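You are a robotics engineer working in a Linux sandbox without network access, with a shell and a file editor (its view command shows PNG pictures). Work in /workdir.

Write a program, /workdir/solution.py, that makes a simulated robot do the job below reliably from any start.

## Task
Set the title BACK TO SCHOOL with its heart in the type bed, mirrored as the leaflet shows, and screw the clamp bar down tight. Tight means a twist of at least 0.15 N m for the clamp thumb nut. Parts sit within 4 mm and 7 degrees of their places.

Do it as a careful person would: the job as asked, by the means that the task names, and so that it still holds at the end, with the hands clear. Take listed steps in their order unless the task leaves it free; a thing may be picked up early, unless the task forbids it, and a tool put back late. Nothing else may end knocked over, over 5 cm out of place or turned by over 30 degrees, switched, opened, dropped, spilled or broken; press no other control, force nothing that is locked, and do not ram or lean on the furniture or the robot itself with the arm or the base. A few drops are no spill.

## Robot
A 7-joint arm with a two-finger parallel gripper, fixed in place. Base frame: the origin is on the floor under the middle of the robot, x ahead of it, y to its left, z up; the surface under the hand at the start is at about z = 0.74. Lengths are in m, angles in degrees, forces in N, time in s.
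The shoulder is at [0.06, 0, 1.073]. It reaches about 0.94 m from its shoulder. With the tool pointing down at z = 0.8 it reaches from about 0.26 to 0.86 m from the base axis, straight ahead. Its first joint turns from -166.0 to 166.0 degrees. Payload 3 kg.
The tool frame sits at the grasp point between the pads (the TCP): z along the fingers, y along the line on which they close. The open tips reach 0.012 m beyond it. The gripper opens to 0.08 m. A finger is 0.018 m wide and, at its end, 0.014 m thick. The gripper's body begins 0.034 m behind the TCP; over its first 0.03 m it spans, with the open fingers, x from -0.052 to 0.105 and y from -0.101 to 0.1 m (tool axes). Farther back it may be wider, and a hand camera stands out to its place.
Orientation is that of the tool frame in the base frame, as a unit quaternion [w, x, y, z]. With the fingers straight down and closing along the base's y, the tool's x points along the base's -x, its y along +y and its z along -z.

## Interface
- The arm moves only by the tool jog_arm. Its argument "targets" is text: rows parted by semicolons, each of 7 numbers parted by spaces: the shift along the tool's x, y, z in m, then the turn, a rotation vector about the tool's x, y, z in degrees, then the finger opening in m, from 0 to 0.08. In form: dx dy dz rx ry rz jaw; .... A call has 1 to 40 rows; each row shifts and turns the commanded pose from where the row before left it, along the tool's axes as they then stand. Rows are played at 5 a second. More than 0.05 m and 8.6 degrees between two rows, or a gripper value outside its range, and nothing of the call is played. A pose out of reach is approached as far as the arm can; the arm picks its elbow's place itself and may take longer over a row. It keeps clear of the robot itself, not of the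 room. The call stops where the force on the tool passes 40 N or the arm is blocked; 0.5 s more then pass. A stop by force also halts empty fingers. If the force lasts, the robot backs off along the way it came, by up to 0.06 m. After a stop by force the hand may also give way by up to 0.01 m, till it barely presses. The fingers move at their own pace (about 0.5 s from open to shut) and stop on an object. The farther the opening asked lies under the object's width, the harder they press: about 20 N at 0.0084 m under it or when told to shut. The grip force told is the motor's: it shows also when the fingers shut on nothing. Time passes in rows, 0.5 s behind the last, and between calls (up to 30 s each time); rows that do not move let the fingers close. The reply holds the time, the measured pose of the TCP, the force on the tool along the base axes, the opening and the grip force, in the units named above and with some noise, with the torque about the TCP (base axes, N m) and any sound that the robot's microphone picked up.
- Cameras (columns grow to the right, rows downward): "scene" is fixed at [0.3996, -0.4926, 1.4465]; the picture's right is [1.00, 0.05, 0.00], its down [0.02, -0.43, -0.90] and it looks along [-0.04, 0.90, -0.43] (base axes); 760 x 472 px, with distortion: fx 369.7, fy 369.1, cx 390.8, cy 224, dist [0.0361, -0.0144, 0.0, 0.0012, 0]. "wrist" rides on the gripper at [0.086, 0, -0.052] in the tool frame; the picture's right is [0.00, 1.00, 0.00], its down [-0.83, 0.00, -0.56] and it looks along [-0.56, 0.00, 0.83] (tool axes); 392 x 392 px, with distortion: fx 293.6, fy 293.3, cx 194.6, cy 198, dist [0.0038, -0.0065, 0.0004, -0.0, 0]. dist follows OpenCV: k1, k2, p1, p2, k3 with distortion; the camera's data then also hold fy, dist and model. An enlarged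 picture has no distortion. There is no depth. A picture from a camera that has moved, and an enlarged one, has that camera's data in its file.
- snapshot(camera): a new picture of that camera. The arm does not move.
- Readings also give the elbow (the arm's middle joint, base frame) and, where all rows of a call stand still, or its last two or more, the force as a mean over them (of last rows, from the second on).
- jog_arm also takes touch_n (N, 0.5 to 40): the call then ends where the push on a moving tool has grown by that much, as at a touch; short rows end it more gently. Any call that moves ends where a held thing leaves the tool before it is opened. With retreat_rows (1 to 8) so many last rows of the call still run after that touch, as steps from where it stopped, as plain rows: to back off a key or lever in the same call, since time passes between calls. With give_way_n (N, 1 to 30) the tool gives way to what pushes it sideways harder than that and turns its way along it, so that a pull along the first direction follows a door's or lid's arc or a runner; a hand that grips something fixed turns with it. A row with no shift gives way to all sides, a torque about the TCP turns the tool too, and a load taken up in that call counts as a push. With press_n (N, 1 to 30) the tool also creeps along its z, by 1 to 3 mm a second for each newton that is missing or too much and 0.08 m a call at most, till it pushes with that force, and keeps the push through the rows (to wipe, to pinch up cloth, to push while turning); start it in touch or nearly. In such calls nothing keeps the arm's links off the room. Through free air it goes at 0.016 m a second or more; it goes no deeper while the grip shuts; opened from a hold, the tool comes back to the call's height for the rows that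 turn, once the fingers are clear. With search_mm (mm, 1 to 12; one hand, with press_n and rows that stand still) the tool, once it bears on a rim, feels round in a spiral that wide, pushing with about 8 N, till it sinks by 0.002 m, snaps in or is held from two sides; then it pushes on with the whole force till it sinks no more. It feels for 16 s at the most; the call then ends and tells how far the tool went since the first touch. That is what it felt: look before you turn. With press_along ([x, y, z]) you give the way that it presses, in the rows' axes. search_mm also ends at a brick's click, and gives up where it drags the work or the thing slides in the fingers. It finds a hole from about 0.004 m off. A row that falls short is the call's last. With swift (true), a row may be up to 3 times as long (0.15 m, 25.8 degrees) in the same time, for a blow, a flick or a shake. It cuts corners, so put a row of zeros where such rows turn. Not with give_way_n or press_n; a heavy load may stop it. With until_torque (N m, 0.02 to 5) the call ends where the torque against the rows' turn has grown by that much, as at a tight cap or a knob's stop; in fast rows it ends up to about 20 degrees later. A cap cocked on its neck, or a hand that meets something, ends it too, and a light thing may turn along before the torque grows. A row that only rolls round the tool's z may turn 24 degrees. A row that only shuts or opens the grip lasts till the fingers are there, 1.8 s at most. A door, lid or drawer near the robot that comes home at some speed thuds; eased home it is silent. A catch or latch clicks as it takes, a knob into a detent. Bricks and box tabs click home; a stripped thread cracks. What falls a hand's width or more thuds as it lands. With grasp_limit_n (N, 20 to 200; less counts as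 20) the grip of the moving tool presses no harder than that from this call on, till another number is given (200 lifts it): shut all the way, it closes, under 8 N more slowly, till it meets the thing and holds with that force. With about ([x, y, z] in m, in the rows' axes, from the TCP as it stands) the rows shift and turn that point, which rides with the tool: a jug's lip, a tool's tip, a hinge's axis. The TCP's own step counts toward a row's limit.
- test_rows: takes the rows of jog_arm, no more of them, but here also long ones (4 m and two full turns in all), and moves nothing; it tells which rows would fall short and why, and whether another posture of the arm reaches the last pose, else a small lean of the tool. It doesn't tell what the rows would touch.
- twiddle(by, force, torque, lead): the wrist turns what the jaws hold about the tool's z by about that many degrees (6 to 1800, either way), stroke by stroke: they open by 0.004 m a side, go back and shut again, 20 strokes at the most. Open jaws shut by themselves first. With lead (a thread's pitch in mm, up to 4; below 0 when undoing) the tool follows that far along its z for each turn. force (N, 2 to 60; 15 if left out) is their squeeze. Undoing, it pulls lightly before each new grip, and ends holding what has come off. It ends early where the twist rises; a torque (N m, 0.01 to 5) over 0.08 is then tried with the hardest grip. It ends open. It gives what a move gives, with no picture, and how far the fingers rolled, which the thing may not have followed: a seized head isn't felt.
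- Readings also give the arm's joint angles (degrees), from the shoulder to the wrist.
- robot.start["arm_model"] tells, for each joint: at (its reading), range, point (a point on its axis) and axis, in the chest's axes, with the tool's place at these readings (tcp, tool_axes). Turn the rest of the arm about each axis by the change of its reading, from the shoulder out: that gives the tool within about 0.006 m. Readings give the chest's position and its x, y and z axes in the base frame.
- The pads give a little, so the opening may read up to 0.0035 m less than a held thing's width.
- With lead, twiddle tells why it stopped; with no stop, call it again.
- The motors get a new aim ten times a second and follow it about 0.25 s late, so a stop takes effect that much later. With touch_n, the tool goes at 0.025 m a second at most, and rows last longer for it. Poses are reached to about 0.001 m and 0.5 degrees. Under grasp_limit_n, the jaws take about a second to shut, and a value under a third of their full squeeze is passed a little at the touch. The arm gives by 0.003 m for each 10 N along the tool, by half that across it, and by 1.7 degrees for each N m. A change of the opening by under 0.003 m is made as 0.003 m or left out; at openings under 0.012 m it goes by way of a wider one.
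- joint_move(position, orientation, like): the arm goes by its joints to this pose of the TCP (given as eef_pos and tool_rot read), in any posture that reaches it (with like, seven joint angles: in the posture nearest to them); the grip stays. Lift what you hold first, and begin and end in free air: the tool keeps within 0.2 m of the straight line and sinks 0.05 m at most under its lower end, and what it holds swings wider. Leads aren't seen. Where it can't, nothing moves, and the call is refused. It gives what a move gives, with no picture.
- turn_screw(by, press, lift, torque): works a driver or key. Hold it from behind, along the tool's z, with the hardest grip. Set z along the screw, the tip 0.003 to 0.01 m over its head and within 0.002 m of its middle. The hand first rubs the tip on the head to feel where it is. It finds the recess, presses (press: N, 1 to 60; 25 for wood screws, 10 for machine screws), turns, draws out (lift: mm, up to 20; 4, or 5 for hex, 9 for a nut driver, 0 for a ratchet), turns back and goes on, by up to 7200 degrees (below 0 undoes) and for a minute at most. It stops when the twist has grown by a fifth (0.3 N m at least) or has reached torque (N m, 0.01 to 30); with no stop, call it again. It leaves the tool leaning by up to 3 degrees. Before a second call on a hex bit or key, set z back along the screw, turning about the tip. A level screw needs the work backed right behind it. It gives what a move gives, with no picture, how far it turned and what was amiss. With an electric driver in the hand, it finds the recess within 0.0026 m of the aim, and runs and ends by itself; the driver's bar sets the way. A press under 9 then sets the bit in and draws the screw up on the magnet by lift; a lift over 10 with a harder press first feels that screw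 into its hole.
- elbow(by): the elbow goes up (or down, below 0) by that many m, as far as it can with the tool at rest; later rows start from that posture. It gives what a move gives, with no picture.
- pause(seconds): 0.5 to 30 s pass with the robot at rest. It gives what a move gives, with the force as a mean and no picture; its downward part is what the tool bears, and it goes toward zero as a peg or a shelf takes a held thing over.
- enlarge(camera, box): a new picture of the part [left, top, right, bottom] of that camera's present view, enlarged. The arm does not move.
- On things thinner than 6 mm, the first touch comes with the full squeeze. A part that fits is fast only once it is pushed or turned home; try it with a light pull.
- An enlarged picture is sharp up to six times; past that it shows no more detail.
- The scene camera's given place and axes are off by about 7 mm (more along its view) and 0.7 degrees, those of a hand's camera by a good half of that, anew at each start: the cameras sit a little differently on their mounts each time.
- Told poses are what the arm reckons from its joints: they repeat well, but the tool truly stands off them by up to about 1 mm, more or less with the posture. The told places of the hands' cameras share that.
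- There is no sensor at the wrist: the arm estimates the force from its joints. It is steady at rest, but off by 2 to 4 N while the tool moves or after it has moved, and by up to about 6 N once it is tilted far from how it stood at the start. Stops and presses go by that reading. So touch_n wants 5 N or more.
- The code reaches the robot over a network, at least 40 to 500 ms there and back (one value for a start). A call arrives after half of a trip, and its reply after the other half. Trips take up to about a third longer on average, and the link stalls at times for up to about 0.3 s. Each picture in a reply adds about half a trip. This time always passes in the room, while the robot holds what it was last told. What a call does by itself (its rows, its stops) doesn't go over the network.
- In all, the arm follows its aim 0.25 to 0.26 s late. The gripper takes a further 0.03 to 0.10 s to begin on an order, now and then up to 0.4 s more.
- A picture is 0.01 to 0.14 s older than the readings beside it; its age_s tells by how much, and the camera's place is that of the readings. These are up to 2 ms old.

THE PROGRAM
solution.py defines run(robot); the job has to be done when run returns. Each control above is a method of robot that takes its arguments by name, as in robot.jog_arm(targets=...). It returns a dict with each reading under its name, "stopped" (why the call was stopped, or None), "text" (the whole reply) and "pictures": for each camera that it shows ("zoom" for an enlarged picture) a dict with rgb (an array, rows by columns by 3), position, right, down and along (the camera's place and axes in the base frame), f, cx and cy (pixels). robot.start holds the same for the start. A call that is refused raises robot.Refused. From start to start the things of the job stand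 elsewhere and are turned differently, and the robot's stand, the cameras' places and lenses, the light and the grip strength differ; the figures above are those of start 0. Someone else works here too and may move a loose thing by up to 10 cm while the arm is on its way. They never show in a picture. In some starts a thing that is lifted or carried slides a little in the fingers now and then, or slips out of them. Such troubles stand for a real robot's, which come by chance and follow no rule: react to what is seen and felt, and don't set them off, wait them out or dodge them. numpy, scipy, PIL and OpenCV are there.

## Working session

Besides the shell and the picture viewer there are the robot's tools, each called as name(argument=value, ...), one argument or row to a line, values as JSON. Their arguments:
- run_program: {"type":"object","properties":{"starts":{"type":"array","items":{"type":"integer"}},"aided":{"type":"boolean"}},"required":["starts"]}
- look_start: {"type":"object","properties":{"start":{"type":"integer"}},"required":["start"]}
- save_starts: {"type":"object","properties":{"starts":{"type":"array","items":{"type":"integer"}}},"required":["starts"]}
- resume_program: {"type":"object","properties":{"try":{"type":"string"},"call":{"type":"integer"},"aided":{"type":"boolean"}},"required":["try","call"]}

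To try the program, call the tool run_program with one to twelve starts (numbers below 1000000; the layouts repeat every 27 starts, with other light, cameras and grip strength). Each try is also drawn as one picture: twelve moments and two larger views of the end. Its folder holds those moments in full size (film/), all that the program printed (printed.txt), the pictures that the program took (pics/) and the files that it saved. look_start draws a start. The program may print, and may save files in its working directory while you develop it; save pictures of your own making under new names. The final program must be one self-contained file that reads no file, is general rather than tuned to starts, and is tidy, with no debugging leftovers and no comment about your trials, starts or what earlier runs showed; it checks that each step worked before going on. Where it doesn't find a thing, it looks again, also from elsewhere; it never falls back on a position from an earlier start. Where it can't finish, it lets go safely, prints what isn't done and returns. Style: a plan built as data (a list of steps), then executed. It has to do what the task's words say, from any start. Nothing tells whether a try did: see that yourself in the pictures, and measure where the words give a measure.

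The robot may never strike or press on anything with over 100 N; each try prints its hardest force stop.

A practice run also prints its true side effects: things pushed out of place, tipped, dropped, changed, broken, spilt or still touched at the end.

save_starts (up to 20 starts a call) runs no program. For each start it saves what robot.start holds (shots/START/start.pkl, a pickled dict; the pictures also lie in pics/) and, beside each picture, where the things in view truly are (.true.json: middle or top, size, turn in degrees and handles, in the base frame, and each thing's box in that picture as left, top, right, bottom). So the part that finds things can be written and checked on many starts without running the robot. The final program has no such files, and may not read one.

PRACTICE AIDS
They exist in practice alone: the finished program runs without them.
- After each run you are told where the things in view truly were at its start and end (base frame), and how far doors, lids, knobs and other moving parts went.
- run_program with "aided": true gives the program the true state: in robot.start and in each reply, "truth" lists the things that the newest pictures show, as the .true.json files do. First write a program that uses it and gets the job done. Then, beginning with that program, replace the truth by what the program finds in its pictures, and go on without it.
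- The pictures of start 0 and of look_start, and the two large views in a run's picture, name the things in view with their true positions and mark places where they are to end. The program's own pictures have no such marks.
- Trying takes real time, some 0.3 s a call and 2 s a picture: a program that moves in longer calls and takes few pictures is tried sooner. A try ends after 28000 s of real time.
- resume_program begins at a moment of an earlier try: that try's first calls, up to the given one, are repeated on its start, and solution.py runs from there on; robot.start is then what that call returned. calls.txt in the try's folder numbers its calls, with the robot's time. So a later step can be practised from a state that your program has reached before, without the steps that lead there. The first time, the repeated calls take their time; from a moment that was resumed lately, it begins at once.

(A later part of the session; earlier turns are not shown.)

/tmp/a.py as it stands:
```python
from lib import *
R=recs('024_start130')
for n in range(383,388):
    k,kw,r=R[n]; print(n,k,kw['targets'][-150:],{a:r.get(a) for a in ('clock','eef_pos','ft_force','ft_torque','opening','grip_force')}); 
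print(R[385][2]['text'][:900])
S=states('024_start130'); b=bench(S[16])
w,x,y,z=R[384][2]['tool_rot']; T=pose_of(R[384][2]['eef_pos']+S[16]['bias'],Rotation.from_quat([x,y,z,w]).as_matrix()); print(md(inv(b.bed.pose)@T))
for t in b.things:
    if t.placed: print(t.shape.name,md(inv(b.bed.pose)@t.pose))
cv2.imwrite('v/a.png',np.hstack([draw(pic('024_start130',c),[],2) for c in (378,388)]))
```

```bash
cd /workdir && cat src/60_looking.py src/70_handling.py
```

```text
# --------------------------------------------------------------------------------------
# Looking for things
# --------------------------------------------------------------------------------------


class Looker:
    """Takes the hand camera around the bench and keeps track of what it finds."""

    def __init__(self, robot):
        self.robot, self.arm = robot, Arm(robot)
        self.bench = None
        self.held, self.grip = None, None  # what the fingers hold, and the tool's pose in its frame
        self.surveys = 0

    def way_to(self, goal, *beyond):
        """The lowest route to a pose that is clear and within reach, with the poses beyond it; or None."""
        others = self.bench.fixtures() + self.bench.boxes([self.held])

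        def clear(tool):
            load = self.held.shape.at(tool @ inv(self.grip)) if self.held else []
            fingers = [(tool, *box) for box in finger_boxes(self.arm.opening)]
            return box_gaps(fingers + HAND.at(tool) + load, others).min() > 0.012

        for height in TABLE + np.array([0.08, 0.13, 0.2, 0.3]):
            route = self.arm.route(goal, height)
            if all(clear(between(a, b, share)) for a, b in zip(route, route[1:-1]) for share in (0.25, 0.5, 0.75, 1)):
                return route if self.arm.reaches(route + list(beyond)) else None
        return None

    def go(self, *goals, **options):
        stopped = self.arm.move(*goals, **{"step": 0.025 if self.held else 0.04, "rest": 2, **options})
        if stopped:
            raise Setback(f"the arm was stopped ({stopped})")

    def travel(self, *choices):
        """Goes to the first of these poses that there is a way to."""
        for goal in filter(within_reach, choices):
            route = self.way_to(goal)
            if route:
                return self.go(*route)
        raise Setback("the hand finds no clear way")

    def face(self, target, distance, yaw, slant):
        self.travel(*(viewpoint(target, distance, yaw + swivel, slant + more)
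                      for swivel in (0, wrap(bearing(target) - yaw)) for more in (0, 8, 16, 24)))

    def calibrate(self):
        """Finds how the hand camera sits on its mount from where it sees the fingertips."""
        self.arm.set_jaw(0.05)
        opening = self.arm.opening
        views = [self.arm.look(apply(self.arm.pose, [0, side * (opening / 2 + 0.008), -0.002]), 0.023)
                 for side in (-1, 1)]
        for view in views:
            view.pose, view.screens = CAMERA_MOUNT, []
        guesses = [pose_of(np.multiply(shift, MM)) for shift in itertools.product(range(-9, 10, 4), repeat=3)]
        pose, support = best_fit(views, Fingers(opening), guesses, (4, 4, 4, 0.4, 0.4, 0.4), (2, 1.2, 0.7, 0.4, 0.2, 0.1))
        note("calib", md(pose), support)  # DEV
        if support < 0.65:
            self.go(shifted(self.arm.aim, [0.03, 0, 0.03]))
            raise Setback("the fingertips do not stand out in the hand camera's picture")
        self.arm.correction = inv(pose @ CAMERA_MOUNT) @ CAMERA_MOUNT

    def locate_mat(self):
        height, width = self.robot.start["pictures"]["scene"]["rgb"].shape[:2]
        mat = find_mat(View(self.robot.enlarge(camera="scene", box=[0, 0, width, height])["pictures"]["zoom"]))
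        if mat is None:
            self.go(shifted(self.arm.aim, 0.08 * Z))
            raise Setback("the cutting mat is not in sight")
        self.bench = Bench(mat)
        views = []
        for x in sorted((-0.22, 0.22), key=lambda x: norm(apply(mat, x * X) - self.arm.pose[:3, 3])):
            self.face(apply(mat, [x, -0.08, 0]), 0.42, heading(mat[:3, 1]), 12)
            views.append(self.arm.look())
        mat, support = fit_edges(views, MAT, mat, (20, 20, 0.01, 0.001, 0.001, 3), (20, 12, 6, 3, 1.5))
        note("mat", md(inv(self.bench.mat) @ mat), support)  # DEV
        if support < 0.5:
            raise Setback("the hand camera does not find the mat's edges")
        self.bench.mat = mat
        self.arm.cast += np.median(np.concatenate([view.warmth[view.teal] for view in views])) + 0.04

    def survey(self):
        """Looks over the whole work area, each time from somewhat different places."""
        bench = self.bench
        bench.things = [thing for thing in bench.things if thing.placed or thing in (self.held, bench.bed)]
        aside = 0.04 * np.sin(2.0 * self.surveys)
        self.surveys += 1
        side = np.sign(apply(inv(bench.mat), self.arm.pose[:3, 3])[0])
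        views = []
        for x, y in ((1, -0.27), (0, -0.27), (-1, -0.27), (-1, 0.02), (0, 0.02), (1, 0.02)):
            target = apply(bench.mat, [0.3 * side * x + aside, y + aside / 2, 0])
            self.face(target, 0.38, heading(bench.mat[:3, 1]) + 500 * aside, 10 + 10 * (y > 0))
            views.append(self.glance())
        self.find_bed(views)
        self.find_bar(views)

    def find_bed(self, views):
        """Looks for the bed where it was and anywhere else in these views."""
        bench, bed = self.bench, self.bench.bed
        guesses = [bench.laid_flat(BED, guess @ way) for guess in steel_places(views, BED, bench.mat, bench.fixtures())
                   for way in (np.eye(4), HALF_TURN)] + [thing.pose for thing in bench.loose(BED)]
        if any(thing.placed for thing in bench.things):
            guesses = [guess for guess in guesses if guess[:3, 0] @ bed.pose[:3, 0] > 0]
        fits = [fit_steel([view.behind(bench.bed_load(guess)) for view in views], BED, guess, ROUGH_FIT)
                for guess in guesses]
        best = max(fits, key=lambda fit: fit.match, default=None)
        note("steel", [round(f.match, 2) for f in fits], best)  # DEV
        if best and best.match > 0.45 and not bed:
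            bench.things.append(best)
        elif best and best.match > 0.45 and np.abs(best.corners - bed.corners).max() > 5 * MM:
            bench.move_bed(best.pose)

    def find_bar(self, views):
        """Looks for the bar anywhere in these views, unless it is known where it is."""
        bench = self.bench
        if any(thing.shape is BAR for thing in bench.things):
            return
        skip = bench.fixtures() + [box for bed in bench.loose(BED) for box in BED.at(bed.pose, 3 * MM)]
        fits = [fit_steel(views, BAR, guess, ROUGH_FIT) for guess in steel_places(views, BAR, bench.mat, skip)]
        best = max(fits, key=lambda fit: fit.match, default=None)
        note("steel", [round(f.match, 2) for f in fits], best)  # DEV
        if best and best.match > FAIR_MATCH:
            bench.things.append(bench.ground(best, best.middle + Z))

    def side_view(self, thing, distance):
        """Looks at the whole of the bed or the bar from its long side."""
        outward = bearing(thing.middle) + 20
        self.face(thing.middle, distance, outward + wrap(heading(thing.pose[:3, 1]) - outward, 180), 25)
        return self.glance()

    def look(self, points=None, margin=0.0):
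        view = self.arm.look(points, margin)
        return view.behind(self.held.shape.at(view.tool @ inv(self.grip), 2 * MM)) if self.held else view

    def glance(self):
        """Takes in the whole view: forgets small things that have gone and names new ones."""
        bench, view = self.bench, self.look()
        warm = view.red | view.wood | view.brass
        for thing in list(bench.things):
            if thing.placed or thing is self.held or thing.shape in (BED, BAR, REST):
                continue
            plain = view.shows(thing.corners).all() and view.behind(bench.boxes([thing])).shows(thing.middle)[0]
            if plain and warm[view.outline(thing.boxes)].mean() < 0.25:
                note("gone", thing)  # DEV
                bench.forget(thing)
        for mask, least in ((view.red, 12), (view.brass, 80), (view.wood & ~view.outline(bench.mat_rim()), 60)):
            for blob in blobs(mask & ~view.outline(view.screens), 4):
                fresh = ~view.outline(bench.boxes([self.held, bench.bed, *bench.loose(REST)], 4 * MM))
                seed = view.onto_plane(blob.mean(0), (TABLE + 0.018) * Z)
                area = len(blob) / (view.scale(seed) * MM) ** 2
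                around = seed + box_corners([-0.02, -0.02, -0.008], [0.02, 0.02, 0.008])
                if (area > least and fresh[blob[:, 1], blob[:, 0]].mean() > 0.5 and bench.in_work_area(seed)
                        and view.shows(around).all() and view.behind(bench.fixtures()).shows(seed)[0]
                        and view.scale(seed) > 500 and unit(view.eye - seed)[2] > 0.5):
                    near = np.argwhere(warm & fresh)[:, ::-1]
                    near = near[norm(near - blob.mean(0), axis=1) < 0.022 * view.scale(seed)]
                    small = mask is not view.red and mask is not view.brass and area < 300
                    ground = bench.floor(view.onto_plane(near.mean(0), bench.floor(seed) + (10 - 6 * small) * MM * Z))
                    self.add(Thing(REST, pose_of(ground, bench.mat[:3, :3])) if small else self.identify(ground))
        return view

    def close_up(self, point, thing=None):
        """An enlarged picture of what stands at a point, with the blocks and nuts around it screened off."""
        around = [other for other in self.bench.things if isinstance(other.shape, (Block, Nut))
                  and other not in (thing, self.held) and norm(other.middle - point) > 0.013]
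        return self.look(point, 0.032).behind([box for other in around for box in other.boxes])

    def identify(self, ground):
        view = self.close_up(ground + 0.012 * Z)
        over = view.outline(LUMP.at(pose_of(ground))) & ~view.outline(view.screens)
        if view.brass[over].sum() > 80 * (view.scale(ground) * MM) ** 2 > 2 * view.red[over].sum():
            thing = recognise_nut(view, ground)
        else:
            thing = recognise_block(view, ground, BLOCKS.values())
        note("identify", thing)  # DEV
        if thing.match > FAIR_MATCH and norm(thing.middle - ground) < 0.04:
            return self.bench.ground(thing, view.eye)
        return Thing(LUMP, pose_of(ground), 0.0, legible=False)

    def add(self, new):
        """Enters a thing in place of what was thought to stand there."""
        same = [thing for thing in self.bench.standing_with(new) if thing is not self.held]
        if not any(thing.placed for thing in same) and not (same and new.shape is REST):
            self.bench.forget(*same)
            self.bench.things.append(new)

    def examine(self, thing, side_views):
        """Measures a thing from close by, and the bar in side views as well; tells whether it is still there."""
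        wide = self.glance()
        if thing not in self.bench.things:
            return False
        if thing.shape is BAR:
            views = [view.behind(self.bench.boxes([thing, self.bench.bed])) for view in side_views + [wide]]
            seen = max((fit_steel(views, BAR, shifted(thing.pose, rise * MM * Z), ROUGH_FIT + FINE_FIT)
                        for rise in (-6, 0, 6)), key=lambda fit: fit.match)
        else:
            view, ground = self.close_up(thing.middle, thing), self.bench.floor(thing.middle)
            if thing.shape is NUT:
                seen = max(fit_nut(view, thing.pose), recognise_nut(view, ground), key=lambda fit: fit.match)
            else:
                seen = polish(view, fit_block(view, thing.shape, thing.pose))
                if seen.match < GOOD_MATCH or not thing.legible:
                    seen = max(seen, recognise_block(view, ground, BLOCKS.values()), key=lambda fit: fit.match)
                seen = reread(view, seen)
        note("examine", seen, md(inv(thing.pose) @ seen.pose))  # DEV
        if seen.match < FAIR_MATCH:
            self.bench.forget(thing)
            return False
        thing.shape, thing.pose, thing.legible = seen.shape, levelled(seen.pose, 1.2), seen.legible
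        if thing.shape in (BAR, NUT):
            self.bench.ground(thing, wide.eye, 3 * MM)
        if thing.shape is not BAR:
            self.find_rests(view, thing)
        return True

    def find_rests(self, view, thing):
        """Enters the wooden rests that stand so near a thing that only a close-up tells them from it."""
        bench = self.bench
        known = view.outline(bench.boxes([thing], 4 * MM) + view.screens + bench.mat_rim()).astype(np.uint8)
        cv2.fillConvexPoly(known, cv2.convexHull(view.project(thing.corners).astype(np.int32)), 1)
        pixel = view.scale(thing.middle) * MM
        warm = ((view.wood | view.red) & (view.redness > 0.05) & (known == 0)).astype(np.uint8)
        for blob in blobs(cv2.morphologyEx(warm, cv2.MORPH_OPEN, np.ones((int(2.5 * pixel) | 1,) * 2)), 25 * pixel**2):
            ground = bench.floor(view.onto_plane(blob.mean(0), bench.floor(thing.middle) + 6 * MM * Z))
            if ground[2] > TABLE and len(blob) < 300 * pixel**2 and not view.red[blob[:, 1], blob[:, 0]].any():
                note("rest beside", thing, ground * 1000)  # DEV
                bench.things.append(Thing(REST, pose_of(ground, bench.mat[:3, :3])))

    def find(self, shape):
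        """The nearest loose thing that is, or may be, of this shape; looks further afield until there is one."""
        def candidates():
            sure = [thing for thing in self.bench.loose(shape) if thing.legible]
            unread = [thing for thing in self.bench.things if isinstance(thing.shape, Block) and not thing.legible]
            return sure or (self.bench.loose(shape) or unread) * isinstance(shape, Block)

        for search in (self.look_around, self.visit_lumps, self.survey, self.visit_lumps):
            if not candidates():
                search()
        if not candidates():
            raise Setback(f"the {shape.name} is nowhere to be seen")
        return min(candidates(), key=lambda thing: norm(thing.middle - self.bench.bed.middle))

    def look_around(self):
        """Looks down, from higher up, on the place under the hand."""
        below = self.bench.floor(self.arm.pose[:3, 3])
        self.face(below, 0.33, bearing(below), 12)
        self.find_bar([self.glance()])

    def visit_lumps(self):
        for lump in self.bench.loose(LUMP):
            self.face(lump.middle, 0.2, bearing(lump.middle) + 50, 25)
            self.bench.forget(lump)
            self.glance()


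# --------------------------------------------------------------------------------------
# Picking things up and bringing them to the bed
# --------------------------------------------------------------------------------------


def backed_off(tool, distance):
    return tool @ pose_of(-distance * Z)


class Handler(Looker):
    """Takes hold of parts in a way that lets them go to their place."""

    def plan_grasp(self, thing, ready_grips):
        grasps = itertools.islice(self.bench.grasps(thing, ready_grips, self.arm.pose), 12)
        if np.any(thing.snag):
            grasps = sorted(grasps, key=lambda grasp: abs(grasp.tool[:3, 1] @ thing.snag) > 0.6)
        for grasp in grasps:
            route = self.way_to(backed_off(grasp.tool, 0.06), grasp.tool)
            if route:
                note("grasp", grasp.ready, md(inv(grasp.part) @ grasp.tool)[:3], grasp.tool[2, :3], grasp.opening, stretch(grasp.tool))  # DEV
                return grasp, route
        return None, None

    def fetch(self, shape, ready_grips):
        """Takes a part of this shape in one of these grips, standing it somewhere handier first if need be."""
        for _ in range(8):
            if self.held:
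                self.set_down([grip for _, grip in ready_grips])
            thing = self.find(shape)
            side_views = [self.side_view(thing, 0.27)] if shape is BAR else []
            grasp, route = self.plan_grasp(thing, ready_grips * thing.legible)
            if grasp:
                self.go(*route, jaw=JAW_LOOKING)
            else:
                self.face(thing.middle, 0.24, bearing(thing.middle), 25)
            if not self.examine(thing, side_views):
                self.look_around()
            elif thing.shape is shape or not thing.legible:
                grasp, route = self.plan_grasp(thing, ready_grips * thing.legible)
                if not grasp:
                    self.rake(thing)
                    continue
                off = to_twist(inv(self.arm.pose) @ route[-1])
                if norm(off[:3]) > 0.02 or norm(off[3:]) > np.radians(12):
                    self.go(*route)
                self.pick(thing, grasp)
                if grasp.ready:
                    return
        raise Setback(f"the {shape.name} could not be brought into the hand")

    def rake(self, thing):
        """Reaches over a thing that cannot be taken where it lies, and draws it toward the robot."""
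        for tool, end in itertools.islice(self.bench.rakes(thing, JAW_RAKING), 6):
            route = self.way_to(backed_off(tool, 0.05), tool, end)
            if route:
                note("rake", md(tool)[:3], tool[2, :3], md(inv(tool) @ end), stretch(tool))  # DEV
                self.go(*route)
                self.reach_in(tool, JAW_RAKING)
                self.arm.move(end, step=4 * MM, touch_n=14)
                drawn = (self.arm.pose - tool)[:3, 3] * [1, 1, 0]
                thing.pose = shifted(thing.pose, unit(drawn) * max(0.0, norm(drawn) - 9 * MM))
                self.go(between(self.arm.aim, tool, 0.15))
                return self.open_and_leave(0)
        raise Setback(f"there is no room or reach to take the {thing.shape.name}")

    def reach_in(self, tool, opening):
        """Slides the open fingers down around something, stopping at a touch."""
        self.go(backed_off(tool, 0.03), jaw=opening)
        self.arm.move(tool, step=4 * MM, touch_n=8)
        if to_twist(inv(self.arm.pose) @ tool)[2] > 2 * MM:
            self.go(backed_off(tool, 0.06))
            raise Setback("the fingers met something on their way in")

    def open_and_leave(self, gap):
        """Opens the fingers by so much on each side and draws them back."""
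        self.arm.set_jaw(self.arm.opening + 2 * gap)
        self.go(backed_off(self.arm.aim, 0.02), step=5 * MM, rest=0)
        self.go(backed_off(self.arm.aim, 0.035))

    def pick(self, thing, grasp):
        thing.snag = grasp.tool[:3, 1]
        self.reach_in(grasp.tool, grasp.opening)
        self.arm.set_jaw(0)
        note("shut", self.arm.opening, grasp.pinch.width, self.arm.reading["grip_force"], md(inv(grasp.tool) @ self.arm.pose))  # DEV
        excess = (self.arm.opening - grasp.pinch.width) / MM
        if excess < (-4.5 if thing.legible else -10) or (grasp.ready and excess > 2):
            self.arm.set_jaw(grasp.opening)
            self.go(backed_off(grasp.tool, 0.06))
            raise Setback(f"the fingers did not shut on the {thing.shape.name}")
        thing.snag = Thing.snag
        part = inv(self.arm.pose) @ grasp.part
        centre, axis = apply(part, grasp.pinch.centre), part[:3, :3] @ grasp.pinch.axis
        if self.arm.opening < grasp.pinch.width + 0.5 * MM:
            part = pose_of(centre * [1, 0, 1], swing(axis, np.sign(axis[1]) * Y)) @ shifted(part, -centre)
        self.held, self.grip = thing, inv(part)
        self.go(shifted(backed_off(self.arm.aim, 0.01), 0.025 * Z), step=0.01)

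    def release(self, gap):
        thing, self.held = self.held, None
        thing.pose = self.arm.pose @ inv(self.grip)
        self.open_and_leave(gap)
        return thing

    def set_down(self, next_grips=()):
        """Stands the held thing on a free spot, turned so that it can be taken in one of these grips."""
        places = self.bench.resting_places(self.held, self.grip, self.arm.opening + 0.012, self.arm.pose, next_grips)
        for tool in itertools.islice(places, 12):
            route = self.way_to(shifted(tool, 0.015 * Z), tool)
            if route:
                note("set down", md(tool)[:3], tool[2, :3])  # DEV
                self.go(*route)
                self.arm.move(shifted(tool, -4 * MM * Z), step=1.5 * MM, touch_n=6)
                note("down", md(inv(tool) @ self.arm.pose), self.arm.reading["stopped"], self.arm.reading["ft_force"])  # DEV
                thing = self.release(6 * MM)
                if thing.pose[2, 2] > 0.7:
                    upright = swing(thing.pose[:3, 2], Z) @ thing.pose[:3, :3]
                    thing.pose = thing.shape.resting(upright, self.bench.floor(thing.middle))
                return
        raise Setback(f"there is no free spot for the {self.held.shape.name}")

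    def recover(self):
        """Empties the hand after a setback and lifts it clear."""
        if self.bench is None:
            return
        if self.arm.pose[2, 3] < TABLE + 0.075:
            self.arm.move(backed_off(self.arm.aim, 0.035), step=6 * MM)
        if self.held and self.arm.opening < 6 * MM:
            self.bench.forget(self.held)
            self.held = None
            self.arm.set_jaw(JAW_LOOKING)
            self.look_around()
        elif self.held:
            self.set_down()

    def stand_clear(self):
        """Leaves the hand empty, open and well above the work."""
        if self.held:
            self.arm.move(shifted(self.arm.aim, (TABLE - self.arm.aim[2, 3]) * Z), step=3 * MM, touch_n=7)
            self.release(4 * MM)
        self.go(shifted(self.arm.aim, max(0.0, TABLE + 0.18 - self.arm.aim[2, 3]) * Z))
        self.arm.set_jaw(JAW_OPEN)

    def ready_grips(self, place, offset, choices):
        """Of the grips (cost, yaw) at this offset, those in which the hand reaches a place in the bed."""
        grips = [(cost, pose_of(np.multiply(offset, MM), pointing_down(yaw))) for cost, yaw in choices]
        return [(cost, grip) for cost, grip in grips if abs(wrist_roll(self.bench.bed.pose @ place @ grip)) < 145]

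    def handiest(self, place, grip):
        """A place in the bed or its half turn, whichever leaves the wrist more room."""
        return min(place, place @ HALF_TURN, key=lambda pose: abs(wrist_roll(self.bench.bed.pose @ pose @ grip)))

    def measure_bed(self):
        """Fits the bed anew from where the hand is; tells whether it still stood where it was thought to."""
        bench, bed = self.bench, self.bench.bed
        view = self.look().behind(bench.boxes([bed, self.held], 1.5 * MM))
        pose, support = fit_edges([view], BED, bed.pose, (3, 3, 2, 0.05, 0.05, 1), (1.5, 0.9, 0.5, 0.3, 0.2))
        note("bed", md(inv(bed.pose) @ pose), support)  # DEV
        if support > 0.55:
            bench.move_bed(pose)
            return True
        self.study_bed()
        return False

    def study_bed(self):
        """Finds the bed again from higher up, and measures how it lies from its long side."""
        bench = self.bench
        if bench.bed is None:
            self.survey()
        if bench.bed is None:
            raise Setback("the type bed is nowhere to be seen")
        self.find_bed([self.side_view(bench.bed, 0.38)])
        view = self.side_view(bench.bed, 0.24).behind(bench.boxes([bench.bed, self.held], 1.5 * MM))
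        ways = (np.eye(4), HALF_TURN)[:1 if any(thing.placed for thing in bench.things) else 2]
        rough = [fit_steel([view], BED, bench.bed.pose @ way, ROUGH_FIT[1:]).pose for way in ways]
        pose, support = best_fit([view], BED, rough, (3, 3, 1.5, 0.7, 0.7, 1), FINE_FIT)
        note("study", md(inv(bench.bed.pose) @ pose), md(inv(bench.laid_flat(BED, pose)) @ pose), support)  # DEV
        if support < 0.55:
            self.survey()
            raise Setback("the type bed is not where it was")
        flat = angle_between(bench.laid_flat(BED, pose)[:3, 2], Z) < 0.1
        bench.move_bed(levelled(pose, 0.9 * flat))

    def measure_grip(self):
        """Sees how the held part really sits between the fingers."""
        shape = self.held.shape
        part = self.arm.pose @ inv(self.grip)
        view = self.arm.look(None if shape is BAR else apply(part, shape.middle), 0.026)
        guesses = [view.tool @ pose_of([x, 0, z], turn(Y, pitch)) @ inv(self.grip)
                   for x, z, pitch in ((0, 0, 0), (0, 4 * MM, 0), (3 * MM, 0, 0), (-3 * MM, 0, 0), (0, 0, 8), (0, 0, -8))]
        pose, support = best_fit([view], shape, guesses, (4, 1, 4, 1, 6, 1), (1.5, 0.9, 0.5, 0.3, 0.2, 0.12))
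        slip = to_twist(self.grip @ inv(view.tool) @ pose)
        if shape is BAR and abs(slip[2]) < 6 * MM and abs(slip[4]) < np.radians(3):  # less is not told by its width
            pose, _ = fit_edges([view], BAR, guesses[0], (4, 1, 0.01, 0.01, 0.001, 1), (1.5, 0.9, 0.5, 0.3))
        note("in hand", md(self.grip @ inv(view.tool) @ pose), support, self.arm.opening)  # DEV
        if support < 0.55:
            raise Setback(f"the {shape.name} has shifted in the fingers")
        self.grip = inv(pose) @ view.tool

    def tool_for(self, place, rise=0.0):
        """The tool pose that puts the held part so many mm over a place in the bed."""
        return self.bench.bed.pose @ shifted(place, rise * MM * Z) @ self.grip

    def held_in_bed(self, tool=None):
        return inv(self.bench.bed.pose) @ (self.arm.pose if tool is None else tool) @ inv(self.grip)

    def bring(self, place, rise):
        """Carries the held part to over its place, and measures both from there."""
        for _ in range(3):
            self.travel(self.tool_for(place, rise))
            if self.measure_bed():
                return self.measure_grip()
        raise Setback("the bed cannot be made out from above it")

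    def line_up(self, place, rise, points, tolerance):
        """Stops so many mm over a place, these points of the part (mm) being within a tolerance (x, y) of theirs."""
        def miss(tool):
            off = apply(inv(place) @ self.held_in_bed(tool), np.multiply(points, MM)) / MM - points
            return np.abs(off[:, :2] / tolerance).max()

        self.go(self.tool_for(place, rise), step=5 * MM, touch_n=8)
        if not self.arm.settle(self.tool_for(place, rise), miss):
            raise Setback("the arm does not come to rest in line")

    def lower(self, place, rise):
        """Lowers the held part to so many mm over its place, or to a touch; returns how high it then is."""
        self.arm.move(self.tool_for(place, rise), step=1.2 * MM, touch_n=6, free=False)
        note("lower", rise, md(inv(place) @ self.held_in_bed()), self.arm.reading["ft_force"])  # DEV
        if self.arm.opening < 6 * MM:
            raise Setback(f"the {self.held.shape.name} has slipped out")
        return (inv(place) @ self.held_in_bed())[2, 3] / MM
```

```bash
cd /workdir && cat src/80_job.py src/90_plan.py; cat dev/hook.py dev/mock.py dev/ed.py dev/lib.py dev/a.py
```

```text
# --------------------------------------------------------------------------------------
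# The steps of the job
# --------------------------------------------------------------------------------------

ROWS = {"long": ("B", "A", "C", "K", "heart", "T", "O"), "short": ("S", "C", "H", "O", "O", "L")}
STUDS = {"right": 1, "left": -1}
TIGHT = 0.16  # N m
BAR_GRIP = pose_of(np.multiply((22, 0, BAR_TOP - 7 + FINGERTIP), MM), pointing_down(180))
NUT_GRIP = pose_of((2.5 + FINGERTIP) * MM * Z, pointing_down(0))


def slot(pocket, index):
    """A block's pose in the bed. Mirrored, a row runs from the pocket's right end to the left."""
    middle, half = np.multiply(POCKETS[pocket], MM)
    widths = [BLOCKS[name].width for name in ROWS[pocket]]
    return pose_of([half - sum(widths[:index]) - widths[index] / 2, middle, POCKET_FLOOR * MM])


class Typesetter(Handler):
    def __init__(self, robot):
        super().__init__(robot)
        self.set = {}  # the parts that have been put in the bed, by their places

    def in_bed(self, thing):
        return inv(self.bench.bed.pose) @ thing.pose

    def set_block(self, pocket, index):
        """Lowers a block into its pocket beside the row and slides it up; the last one goes mid-gap."""
        block, place = BLOCKS[ROWS[pocket][index]], slot(pocket, index)
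        half, last = block.width / 2 / MM, index == len(ROWS[pocket]) - 1
        lag = min(0, (inv(slot(pocket, index - 1)) @ self.in_bed(self.set[pocket, index - 1]))[0, 3]) if index else 0
        entry = shifted(place, ((lag - ROW_SLACK * MM) / 2 if last else lag - 2.5 * MM) * X)
        self.fetch(block, self.ready_grips(place, (half - 10.8, 0, 20), ((0, 0), (0.6, 180))))
        self.bring(entry, 30)
        for aside in ((0, 0), (0, 0), (0, 0.45), (0, -0.45), (0.9, 0), (-0.9, 0), (0, 0.9), (0, -0.9)):
            if self.bench.room(self.tool_for(place, 0.5), 2 * BODY_HALF * MM + 3 * MM, [self.held]) < -MM:
                raise Setback(f"held like this, the {block.name} leaves the fingers no room in the bed")
            target = shifted(entry, np.r_[aside, 0] * MM)
            self.line_up(target, 7.5, [(-half, 0, 0), (half, 0, 0)], (0.5 if last else 1.2, 0.22))
            if self.lower(target, 0.7) < 2:
                break
            self.go(shifted(self.arm.aim, 6 * MM * Z), step=3 * MM)
            self.measure_grip()
        else:
            raise Setback(f"the {block.name} does not go into its pocket")
        if not last:
            self.arm.move(self.tool_for(shifted(place, [MM, aside[1] * MM, 0]), 0.7), step=MM, free=False)
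            note("slide", md(inv(place) @ self.held_in_bed()), self.arm.reading["ft_force"])  # DEV
        self.set[pocket, index] = self.release(1.7 * MM)
        if not self.block_in_place(pocket, index, self.look(self.set[pocket, index].middle, 0.03)):
            raise Setback(f"the {block.name} does not stand in its place")

    def block_in_place(self, pocket, index, view):
        bench, thing = self.bench, self.set[pocket, index]
        place = bench.bed.pose @ slot(pocket, index)
        view = view.behind(bench.boxes([thing, bench.bed]) + BED.at(bench.bed.pose, -MM))
        guesses = [place @ pose_of(x * MM * X) for x in (1, -1, -3)]
        seated, _ = best_fit([view], thing.shape, guesses, (4, 2, 0.05, 0.05, 0.05, 3), (1.5, 0.9, 0.5))
        thing.pose, support = fit_edges([view], thing.shape, seated, (4, 4, 1.5, 4, 4, 4), (0.4, 0.3, 0.2, 0.2))
        sight = place[:3, 3] - view.eye
        blur = 0.06 * sight @ sight  # depth is the least sure part of a fit
        depth = np.clip((thing.pose - seated)[:3, 3] @ unit(sight), -blur, blur)
        thing.pose = shifted(thing.pose, -depth * unit(sight))
        off = to_twist(inv(place) @ thing.pose)
        note("placed", thing.shape.name, md(from_twist(off)), support)  # DEV
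        thing.placed = bool(support > 0.66 and (np.abs(off[:3] / MM + [0.5, 0, 0]) < (3.5, 2.5, 3)).all()
                            and np.degrees(norm(off[3:])) < 5)
        return thing.placed

    def read_rows(self):
        """Looks at the whole title from above; returns the slots whose block is not in its place."""
        self.study_bed()
        wrong = []
        for pocket, names in ROWS.items():
            for group in (range(3), range(3, len(names))):
                view = self.look([self.set[pocket, index].middle for index in group], 0.022)
                wrong += [(pocket, index) for index in group if not self.block_in_place(pocket, index, view)]
        return wrong

    def proofread(self):
        for pocket, index in self.read_rows():
            self.set_block(pocket, index)

    def lay_bar(self):
        """Brings the bar down between the rows on to the tips of the studs, and lets it slide home."""
        self.fetch(BAR, [(0, BAR_GRIP)])
        place = self.handiest(pose_of(BED_TOP * MM * Z), self.grip)
        self.bring(place @ pose_of([8 * MM, 24 * MM, 0]), 30)
        self.go(self.tool_for(place, 30))
        self.line_up(place, 21, [(-STUD_X, 0, 0), (STUD_X, 0, 0)], (0.35, 0.35))
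        fingertips = apply(place @ self.grip, Fingers(self.arm.opening).corners)[:, 2].min() / MM
        self.lower(place, max(8, POCKET_FLOOR + GLYPH_TOP + 2 - fingertips))
        bar = self.set["bar"] = self.release(3 * MM)
        bar.pose, bar.placed = self.bench.bed.pose @ place, True

    def seat_bar(self):
        """Sees that the bar has gone down both studs; eases it down or lays it anew if it has not."""
        for attempt in range(6):
            self.study_bed()
            high = self.high_bar_ends()
            if self.set["bar"].placed:
                return
            if high and attempt % 3 < 2:
                self.ease_bar_end(high[attempt % len(high)])
            else:
                self.lay_bar()
        raise Setback("the bar does not sit on its studs")

    def high_bar_ends(self):
        """Looks at the bar from the bed's long side; returns the ends that have not gone down their studs."""
        bench, bar = self.bench, self.set["bar"]
        seats = np.array([(-STUD_X, 0, BED_TOP), (STUD_X, 0, BED_TOP)]) * MM
        views = [self.look(apply(bench.bed.pose, seat * [0.9, 1, 1.5]), 0.036).behind(bench.boxes([bench.bed, bar]))
                 for seat in seats]
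        ends = [seats + np.outer(rises, MM * Z) for rises in itertools.product((0, 6, 13), repeat=2)]
        guesses = [bench.bed.pose @ pose_of((a + b) / 2, swing(X, b - a)) for a, b in ends]
        bar.pose, support = best_fit(views, BAR, guesses, (2, 0.7, 2, 0.3, 1, 0.3), (1.5, 0.9, 0.5, 0.3))
        offsets = (apply(self.in_bed(bar), seats * X) - seats) / MM
        note("bar", offsets.ravel(), support)  # DEV
        bar.placed = bool(support > 0.55 and np.abs(offsets).max() < 3.5)
        return [side for side, offset in zip((-1, 1), offsets) if support > 0.55 and offset[2] >= 3.5]

    def ease_bar_end(self, side):
        """Rests the shut fingers on an end of the bar that hangs on its stud, and jiggles it down."""
        spot = apply(self.set["bar"].pose, np.multiply((side * 81, 0, BAR_TOP + FINGERTIP), MM))
        tool = min((pose_of(spot, self.bench.bed.pose[:3, :3] @ pointing_down(yaw)) for yaw in (0, 180)),
                   key=lambda pose: abs(wrist_roll(pose)))
        self.travel(backed_off(tool, 0.03))
        self.arm.set_jaw(0)
        self.arm.move(backed_off(tool, -5 * MM), step=2 * MM, touch_n=5, free=False)
        ring = [self.arm.aim @ pose_of(turn(Z, 45 * k) @ X * 0.12 * k * MM) for k in range(1, 20)]
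        self.arm.move(*ring, self.arm.aim, press_n=5)
        note("ease", md(inv(tool) @ self.arm.pose), self.arm.reading["ft_force"])  # DEV
        self.open_and_leave(0)

    def nut_seat(self, side):
        return self.handiest(pose_of(np.multiply((side * STUD_X, 0, BED_TOP + TAB_TOP), MM)), NUT_GRIP)

    def start_nut(self, side):
        """Sets a nut on a stud and starts it on the thread."""
        seat, bed = self.nut_seat(side), self.bench.bed
        self.fetch(NUT, [(0, NUT_GRIP)])
        self.bring(seat, 35)
        stud = self.look(apply(bed.pose @ seat, 7 * MM * Z), 0.012).behind(self.set["bar"].boxes)
        pose, _ = fit_edges([stud], BED, bed.pose, (2, 2, 0.01, 0.001, 0.001, 0.001), (1, 0.6, 0.3, 0.2))
        note("stud", md(inv(bed.pose) @ pose), _)  # DEV
        self.bench.move_bed(pose)
        for aside in sorted(itertools.product((0, 1.1, -1.1, 2.2, -2.2), (0, 1.2, -1.2)), key=norm):
            target = shifted(seat, np.r_[aside, 0] * MM)
            self.line_up(target, 13, [(0, 0, 0)], (0.4, 0.4))
            if self.lower(target, THREAD_LENGTH - 1) < THREAD_LENGTH + 2:
                break
        else:
            raise Setback("the nut does not go on its stud")
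        self.catch_thread()
        self.set["nut", side] = self.release(3 * MM)
        if self.nut_height(side) is None:
            raise Setback("the nut has not stayed on its stud")

    def catch_thread(self):
        """Turns the nut in the fingers back to find the thread, then on under a light push."""
        self.go(self.arm.aim @ pose_of(rotation=turn(Z, -STROKE / 2)), free=False)
        self.arm.move(self.arm.aim @ pose_of(rotation=turn(Z, STROKE)), press_n=5)

    def nut_height(self, side):
        """How many mm a nut stands over the bar, or None if it is not on its stud."""
        nut, seat = self.set["nut", side], self.bench.bed.pose @ self.nut_seat(side)
        view = self.look(apply(seat, NUT.middle), 0.025)
        seen = max((fit_nut(view, seat @ pose_of(rise * MM * Z)) for rise in (0, 3, 6)), key=lambda fit: fit.match)
        off = (inv(seat) @ seen.pose)[:3, 3] / MM
        note("nut", md(inv(seat) @ seen.pose), seen.match)  # DEV
        nut.pose = seen.pose
        nut.placed = bool(seen.match > FAIR_MATCH and norm(off[:2]) < 4
                          and angle_between(seen.pose[:3, 2], seat[:3, 2]) < 7)
        return off[2] if nut.placed else None

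    def tighten_nut(self, side):
        """Runs a nut down in strokes that clear the bar, until it has held the twist twice."""
        if not self.set["nut", side].placed:
            self.start_nut(side)
        bed, grip, opening = self.bench.bed, self.nut_seat(side) @ NUT_GRIP, (2 * NUT_RADIUS + 6) * MM
        self.travel(backed_off(bed.pose @ grip, 0.055))
        height, holds = np.inf, 0
        for visit in range(12):
            before, height = height, self.nut_height(side) if self.measure_bed() else None
            if height is None:
                raise Setback("the nut is not under the hand")
            middle = bed.pose @ grip
            middle[:2, 3] = self.set["nut", side].pose[:2, 3]
            if not visit:
                self.reach_in(middle, opening + 4 * MM)
            stuck = height > before - 0.35
            if stuck and height > THREAD_LENGTH / 2:
                self.go(middle, free=False)
                self.arm.set_jaw(0)
                self.catch_thread()
                self.arm.set_jaw(opening)
            elif stuck or height < 0.8:
                holds = holds + 1 if self.arm.twist(TIGHT) else 0
            count = 3 if holds else int(np.clip(height / THREAD_PITCH * 360 / STROKE + 2, 4, 12))
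            if self.arm.strokes(middle, count, opening):
                self.open_and_leave(3 * MM)
                raise Setback("the fingers met something while turning the nut")
            self.go(middle @ pose_of(rotation=turn(Z, -15)), free=False)
            if holds == 2:
                return self.open_and_leave(2 * MM)
        self.open_and_leave(2 * MM)
        raise Setback("the nut does not come tight")

    def inspect(self):
        wrong = [ROWS[pocket][index] for pocket, index in self.read_rows()]
        self.high_bar_ends()
        wrong += ["bar"] * (not self.set["bar"].placed)
        wrong += ["nut" for height in map(self.nut_height, STUDS.values()) if height is None or height > 3]
        if wrong:
            raise Setback("out of place: " + ", ".join(wrong))
@dataclass
class Step:
    title: str
    action: object
    arguments: tuple = ()


PLAN = [
    Step("calibrate the hand camera", Typesetter.calibrate),
    Step("find the cutting mat", Typesetter.locate_mat),
    Step("find the parts", Typesetter.survey),
    Step("measure the type bed", Typesetter.study_bed),
    *(Step(f"set {name} in the {pocket} pocket", Typesetter.set_block, (pocket, index))
      for pocket, names in ROWS.items() for index, name in enumerate(names)),
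    Step("proofread the title", Typesetter.proofread),
    Step("lay the clamp bar on", Typesetter.lay_bar),
    Step("seat the clamp bar", Typesetter.seat_bar),
    *(Step(f"{verb} the {name} nut", action, (side,)) for name, side in STUDS.items()
      for verb, action in (("start", Typesetter.start_nut), ("tighten", Typesetter.tighten_nut))),
    Step("inspect the work", Typesetter.inspect),
]
RECOVER = Step("empty the hand", Typesetter.recover)
STAND_CLEAR = Step("take the hand away", Typesetter.stand_clear)
TRIES = 6


def attempt(job, step):
    try:
        step.action(job, *step.arguments)
        return True
    except (Setback, job.robot.Refused) as trouble:
        print(f"{step.title}: {trouble}")
        return False


def achieve(job, step):
    for _ in range(TRIES):
        if attempt(job, step):
            return True
        attempt(job, RECOVER)
    return False


def run(robot):
    robot = dev_robot(robot)  # DEV
    job = Typesetter(robot)
    for number, step in enumerate(PLAN):
        if dev_step(job, number, step): continue  # DEV
        if not achieve(job, step):
            print("Not done:", "; ".join(left.title for left in PLAN[number:]))
            break
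    else:
        print("The title is set and clamped.")
    dev_step(job, len(PLAN), None)  # DEV
    attempt(job, STAND_CLEAR)


# ---- development hooks
import pickle, time, os
np.set_printoptions(precision=2, suppress=True, linewidth=200)
_D = {"n": 0, "log": open("notes.txt", "w"), "rec": open("rec.pkl", "wb"), "t0": time.time(), "clock": 0}
def md(T): return to_twist(T) * [1e3, 1e3, 1e3, 57.296, 57.296, 57.296]
def _f(a):
    if isinstance(a, Thing): return "%s@%s yaw %.1f tilt %.1f m %.2f%s" % (a.shape.name, (a.middle * 1000).round(1), heading(a.pose[:3, 0]), angle_between(a.pose[:3, 2], Z), a.match, "" if a.legible else " unread")
    if isinstance(a, (float, np.floating)): return "%.4g" % a
    return str(a)
def note(*a): print("#%d" % _D["n"], *map(_f, a), file=_D["log"], flush=True)
_print = print
def print(*a, **k):
    _print(*a, **k)
    if not k: note("PRINT", *a)
class _R:
    def __init__(s, r): s._r = r; s.start = r.start; s.Refused = r.Refused
    def __getattr__(s, k):
        def call(**kw):
            _D["n"] += 1
            r = getattr(s._r, k)(**kw)
            _D["clock"] = r.get("clock", _D["clock"])
            pickle.dump((_D["n"], k, kw, {a: b for a, b in r.items() if a not in ("pictures",)}), _D["rec"]); _D["rec"].flush()
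            if r.get("stopped") and k != "test_rows": note("stopped:", str(r["stopped"])[:150])
            if "would fall short" in r: note("short:", str(r["would fall short"])[:110])
            return r
        return call
def dev_robot(r):
    global RESUME
    RESUME = min(RESUMES, key=lambda s: norm(pickle.loads(s[1])["aim"][:3, 3] - r.start["eef_pos"]), default=None)
    return _R(r)
def _pack(job):
    names = {id(s): k for k, s in dict(BLOCKS, bed=BED, bar=BAR, nut=NUT, chip=REST, lump=LUMP).items()}
    b = job.bench
    return dict(corr=job.arm.correction, cast=job.arm.cast, bias=job.arm.bias, aim=job.arm.aim, mat=b and b.mat, things=b and [(names[id(t.shape)], t.pose, t.match, t.legible, t.placed) for t in b.things],
                set={k: b.things.index(t) for k, t in job.set.items() if t in b.things}, call=_D["n"])
def _unpack(job, s):
    shapes = dict(BLOCKS, bed=BED, bar=BAR, nut=NUT, chip=REST, lump=LUMP)
    job.arm.correction, job.arm.cast, job.arm.bias, job.arm.aim = s["corr"], s["cast"], s["bias"], s["aim"]
    job.bench = Bench(s["mat"]); job.bench.things = [Thing(shapes[t[0]], *t[1:]) for t in s["things"]]
    job.set = {k: job.bench.things[i] for k, i in s["set"].items()}; _D["n"] = s["call"] + 1
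_S = {}
def dev_step(job, number, step):
    if RESUME:
        if number < RESUME[0]: return True
        if number == RESUME[0]: _unpack(job, pickle.loads(RESUME[1]))
    if number in SKIP: return True
    _S[number] = _pack(job); pickle.dump(_S, open("states.pkl", "wb"))
    note("=====", number, step and step.title, "robot %ds real %ds" % (_D["clock"], time.time() - _D["t0"]))
from lib import *
import lib, traceback
class Mock:
    Refused=KeyError
    def __init__(s,T): s.T=T; s.o=.05; s.job=None; s.n=0; s.start=s.read()
    def read(s):
        x,y,z,w=Rotation.from_matrix(s.T[:3,:3]).as_quat()
        return {'eef_pos':s.T[:3,3].copy(),'tool_rot':[w,x,y,z],'opening':s.o,'stopped':None,'joint angles':[0]*6+[wrist_roll(s.T)+ROLL_MIDDLE],'ft_force':0,'grip_force':0}
    def jog_arm(s,targets,**k):
        s.n+=1
        for r in targets.split(';'):
            v=np.array(r.split(),float); assert norm(v[:3])<=.05 and (norm(v[3:6])<=8.6 or (abs(v[5])<=24 and not v[:5].any())) and 0<=v[6]<=.08,v
            s.T=s.T@from_twist(np.r_[v[:3],np.radians(v[3:6])]); s.o=max(v[6],s.job.w)
        return s.read()
    def test_rows(s,targets): assert len(targets.split(';'))<=40; return {}
    def twiddle(s,**k): return dict(s.read(),stopped='torque')
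class J(Typesetter):
    w=0
    def __init__(s,st):
        s.robot=r=Mock(st['aim']); r.job=s; a=s.arm=Arm.__new__(Arm); a.robot,a.reading,a.jaw,a.bias,a.aim=r,r.start,.05,np.zeros(3),st['aim']
        s.bench=bench(st); s.held=s.grip=None; s.set={}; s.surveys=1; s.log=[]
    def pick(s,t,g): s.w=g.pinch.width-.0006; s.log.append(t.shape.name); super().pick(t,g)
    def rake(s,t): s.log.append('RAKE'); super().rake(t)
    def release(s,g): t=super().release(g); s.w=0; t.legible=True; return t
    def glance(s): pass
    def look(s,*a): return s
    def behind(s,b): return s
    def examine(s,*a): return True
    def measure_bed(s): return True
    def measure_grip(s): pass
    def study_bed(s): s.side_view(s.bench.bed,.38); s.side_view(s.bench.bed,.24)
    def block_in_place(s,p,i,v): t=s.set[p,i]; t.pose=s.bench.bed.pose@slot(p,i); t.placed=True; return True
    def high_bar_ends(s):
        s.k=getattr(s,'k',0)+1; s.set['bar'].placed=s.k>1; return [1]*(s.k==1)
    def nut_height(s,side):
        t=s.set['nut',side]; t.placed=True; t.h=max(0,getattr(t,'h',8)-2); t.pose=s.bench.bed.pose@s.nut_seat(side); return t.h
    def find_bar(s,v): pass
    def find_bed(s,v): pass
    def survey(s): pass
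    def sight_stud(s,*a): pass
lib.fit_edges=lambda v,sh,p,*a:(p,1)
runs={}
for d in sorted(glob.glob('runs/*/states.pkl')):
    S=pickle.load(open(d,'rb'))
    if 4 in S and 'aim' in S[4]: runs[int(d.split('start')[1].split('/')[0])%27]=S[4]
for L in [int(a) for a in sys.argv[1:]] or sorted(runs):
    if L not in runs: continue
    j=J(runs[L]); t0=time.time(); bad=[]
    for st in PLAN[4:]+[STAND_CLEAR]:
        try: st.action(j,*st.arguments)
        except Setback as e:
            bad.append(str(e)); attempt(j,RECOVER)
            if st.action is Typesetter.set_block:
                j.set[st.arguments]=Thing(BLOCKS[ROWS[st.arguments[0]][st.arguments[1]]],j.bench.bed.pose@slot(*st.arguments))
            else: break
    print(L,j.robot.n,'%ds'%(time.time()-t0),' '.join(j.log),bad,flush=True)
def sub(f,a,b):
    import glob
    f=glob.glob(f'src/{f}*')[0] if '/' not in f else f
    s=open(f).read(); assert s.count(a)==1,(f,a,s.count(a)); open(f,'w').write(s.replace(a,b))
def cut(f,a,b,new):
    """replace from the start of a up to (not including) b; b=None: to the end"""
    import glob
    f=glob.glob(f'src/{f}*')[0] if '/' not in f else f
    s=open(f).read(); assert s.count(a)==1,(f,a,s.count(a)); i=s.index(a); j=s.index(b,i+1) if b else len(s); open(f,'w').write(s[:i]+new+s[j:])
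import sys,glob,pickle,json,time
sys.path.insert(0,'dev')
from grid import grid
for _f in sorted(glob.glob('src/*.py')): exec(compile(open(_f).read(),_f,'exec'))
np.set_printoptions(precision=2,suppress=True,linewidth=170)
def md(T): return to_twist(T)*[1e3,1e3,1e3,57.296,57.296,57.296]
def draw(v,items,k=2,gam=.7):
    im=cv2.resize((255*(v.rgb[:,:,::-1]/255.)**gam).astype('u1'),None,fx=k,fy=k,interpolation=cv2.INTER_CUBIC)
    for sh,T in items:
        e=apply(inv(T),v.eye); P=apply(T,joined(sh.edges(e),sh.grooves(e),sh.borders(e))[0]); P=P[v.shows(P)]
        for u in v.project(P): cv2.circle(im,tuple(int(round(c)) for c in (u+.5)*k-.5),1 if k>1 else 0,(0,255,0),-1)
    return im
def loadlog(run): return pickle.load(open(glob.glob(f'runs/{run}*')[0]+'/log.pkl','rb'))
def note(*a): pass
def rdir(run): return glob.glob(f'runs/{run}*')[0]
def recs(run):
    f=open(rdir(run)+'/rec.pkl','rb'); R={}
    while True:
        try: n,k,kw,r=pickle.load(f); R[n]=(k,kw,r)
        except EOFError: return R
def states(run): return pickle.load(open(rdir(run)+'/states.pkl','rb'))
def picfile(run,n):
    R=recs(run); ks=[k for k,r in R.items() if r[0]=='enlarge']; fs=sorted(glob.glob(rdir(run)+'/pics/*_zoom.json'),key=lambda f:int(f.split('/')[-1].split('_')[0]))
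    return fs[len(fs)-len(ks)+ks.index(n)][:-5]
def pic(run,n):
    f=picfile(run,n); p=json.load(open(f+'.json')); p['rgb']=cv2.imread(f+'.png')[:,:,::-1]
    S=states(run); s=S[max(S)]; v=View(p,s['corr'],s['cast']); R=recs(run); v.o=[r[2]['opening'] for k,r in R.items() if k<n and 'opening' in r[2]][-1]
    v.screens=[(v.tool,*b) for b in finger_boxes(v.o)]; return v
def rect(v,T,half,res=.05e-3):
    a=np.arange(-half[0],half[0]+1e-9,res);b=np.arange(half[1],-half[1]-1e-9,-res)
    A,B=np.meshgrid(a,b); return sample(v.smooth,v.project(apply(T,np.dstack([A,B,0*A]))))[:,:,::-1].astype('u1').copy()
def bench(s):
    shapes=dict(BLOCKS,bed=BED,bar=BAR,nut=NUT,chip=REST,lump=LUMP); b=Bench(s['mat']); b.things=[Thing(shapes[t[0]],*t[1:]) for t in s['things']]; return b
from lib import *
run=sys.argv[1]; S=states(run); R=recs(run); b=bench(S[3])
wide=[n for n,r in R.items() if r[0]=='enlarge' and r[1]['box'][2]-r[1]['box'][0]==392 and S[2]['call']<n<=S[3]['call']]
ims=[]
for n in wide:
    v=pic(run,n); im=draw(v,[],1)
    for m,c in ((v.outline(b.boxes()),(0,255,0)),(v.outline(b.fixtures()[:2]),(255,0,0))):
        cv2.drawContours(im,cv2.findContours(m.astype('u1'),cv2.RETR_LIST,cv2.CHAIN_APPROX_NONE)[0],-1,c,1)
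    ims.append(im)
cv2.imwrite('v/a.png',cv2.resize(np.vstack([np.hstack(ims[3:6][::-1]),np.hstack(ims[:3])]),None,fx=1.3,fy=1.3))
print([(t.shape.name,(t.middle*1000).round(),t.legible) for t in b.things if t.shape is LUMP or not t.legible])
```

```bash
cd /workdir && ls runs | tail -14 && python3 dev/a.py 025_start138 && cp v/a.png v/a1.png && python3 dev/a.py 025_start139 && cp v/a.png v/a2.png; cat tab.py; cat dev/n.sh
```

```text
024_start130
024_start134
025_start138
025_start139
025_start140
025_start145
025_start146
025_start147
025_start149
025_start150
025_start153
025_start156
025_start159
025_start160
[]
[]
import json,pickle,sys,numpy as np
for s in map(int,sys.argv[1:]):
    st=pickle.load(open(f'shots/{s}/start.pkl','rb'))
    t=json.load(open(f'shots/{s}/pics/000_scene.true.json'))['things']
    print('==',s,st['eef_pos'],st['pictures']['scene']['position'],len(t))
    for o in t:
        c=o['centre']
        print('  ',o['name'].replace(' type block','').replace('letter ',''),c,o['size'],o['yaw'],o['tilt'],o['foot_top_z'],round(np.hypot(c[0]-.06,c[1]),2), {k:v for k,v in o.items() if k not in('name','centre','size','yaw','tilt','foot_top_z','box')} or '')
#!/bin/bash
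# n.sh RUN from to
awk -v a=$2 -v b=$3 '{n=substr($1,2)+0} n>=a && n<=b' runs/$1/notes.txt | sed -e 's/stopped in row \([0-9]*\): the force on the tool changed.*got/touch r\1/' | cut -c1-170
```

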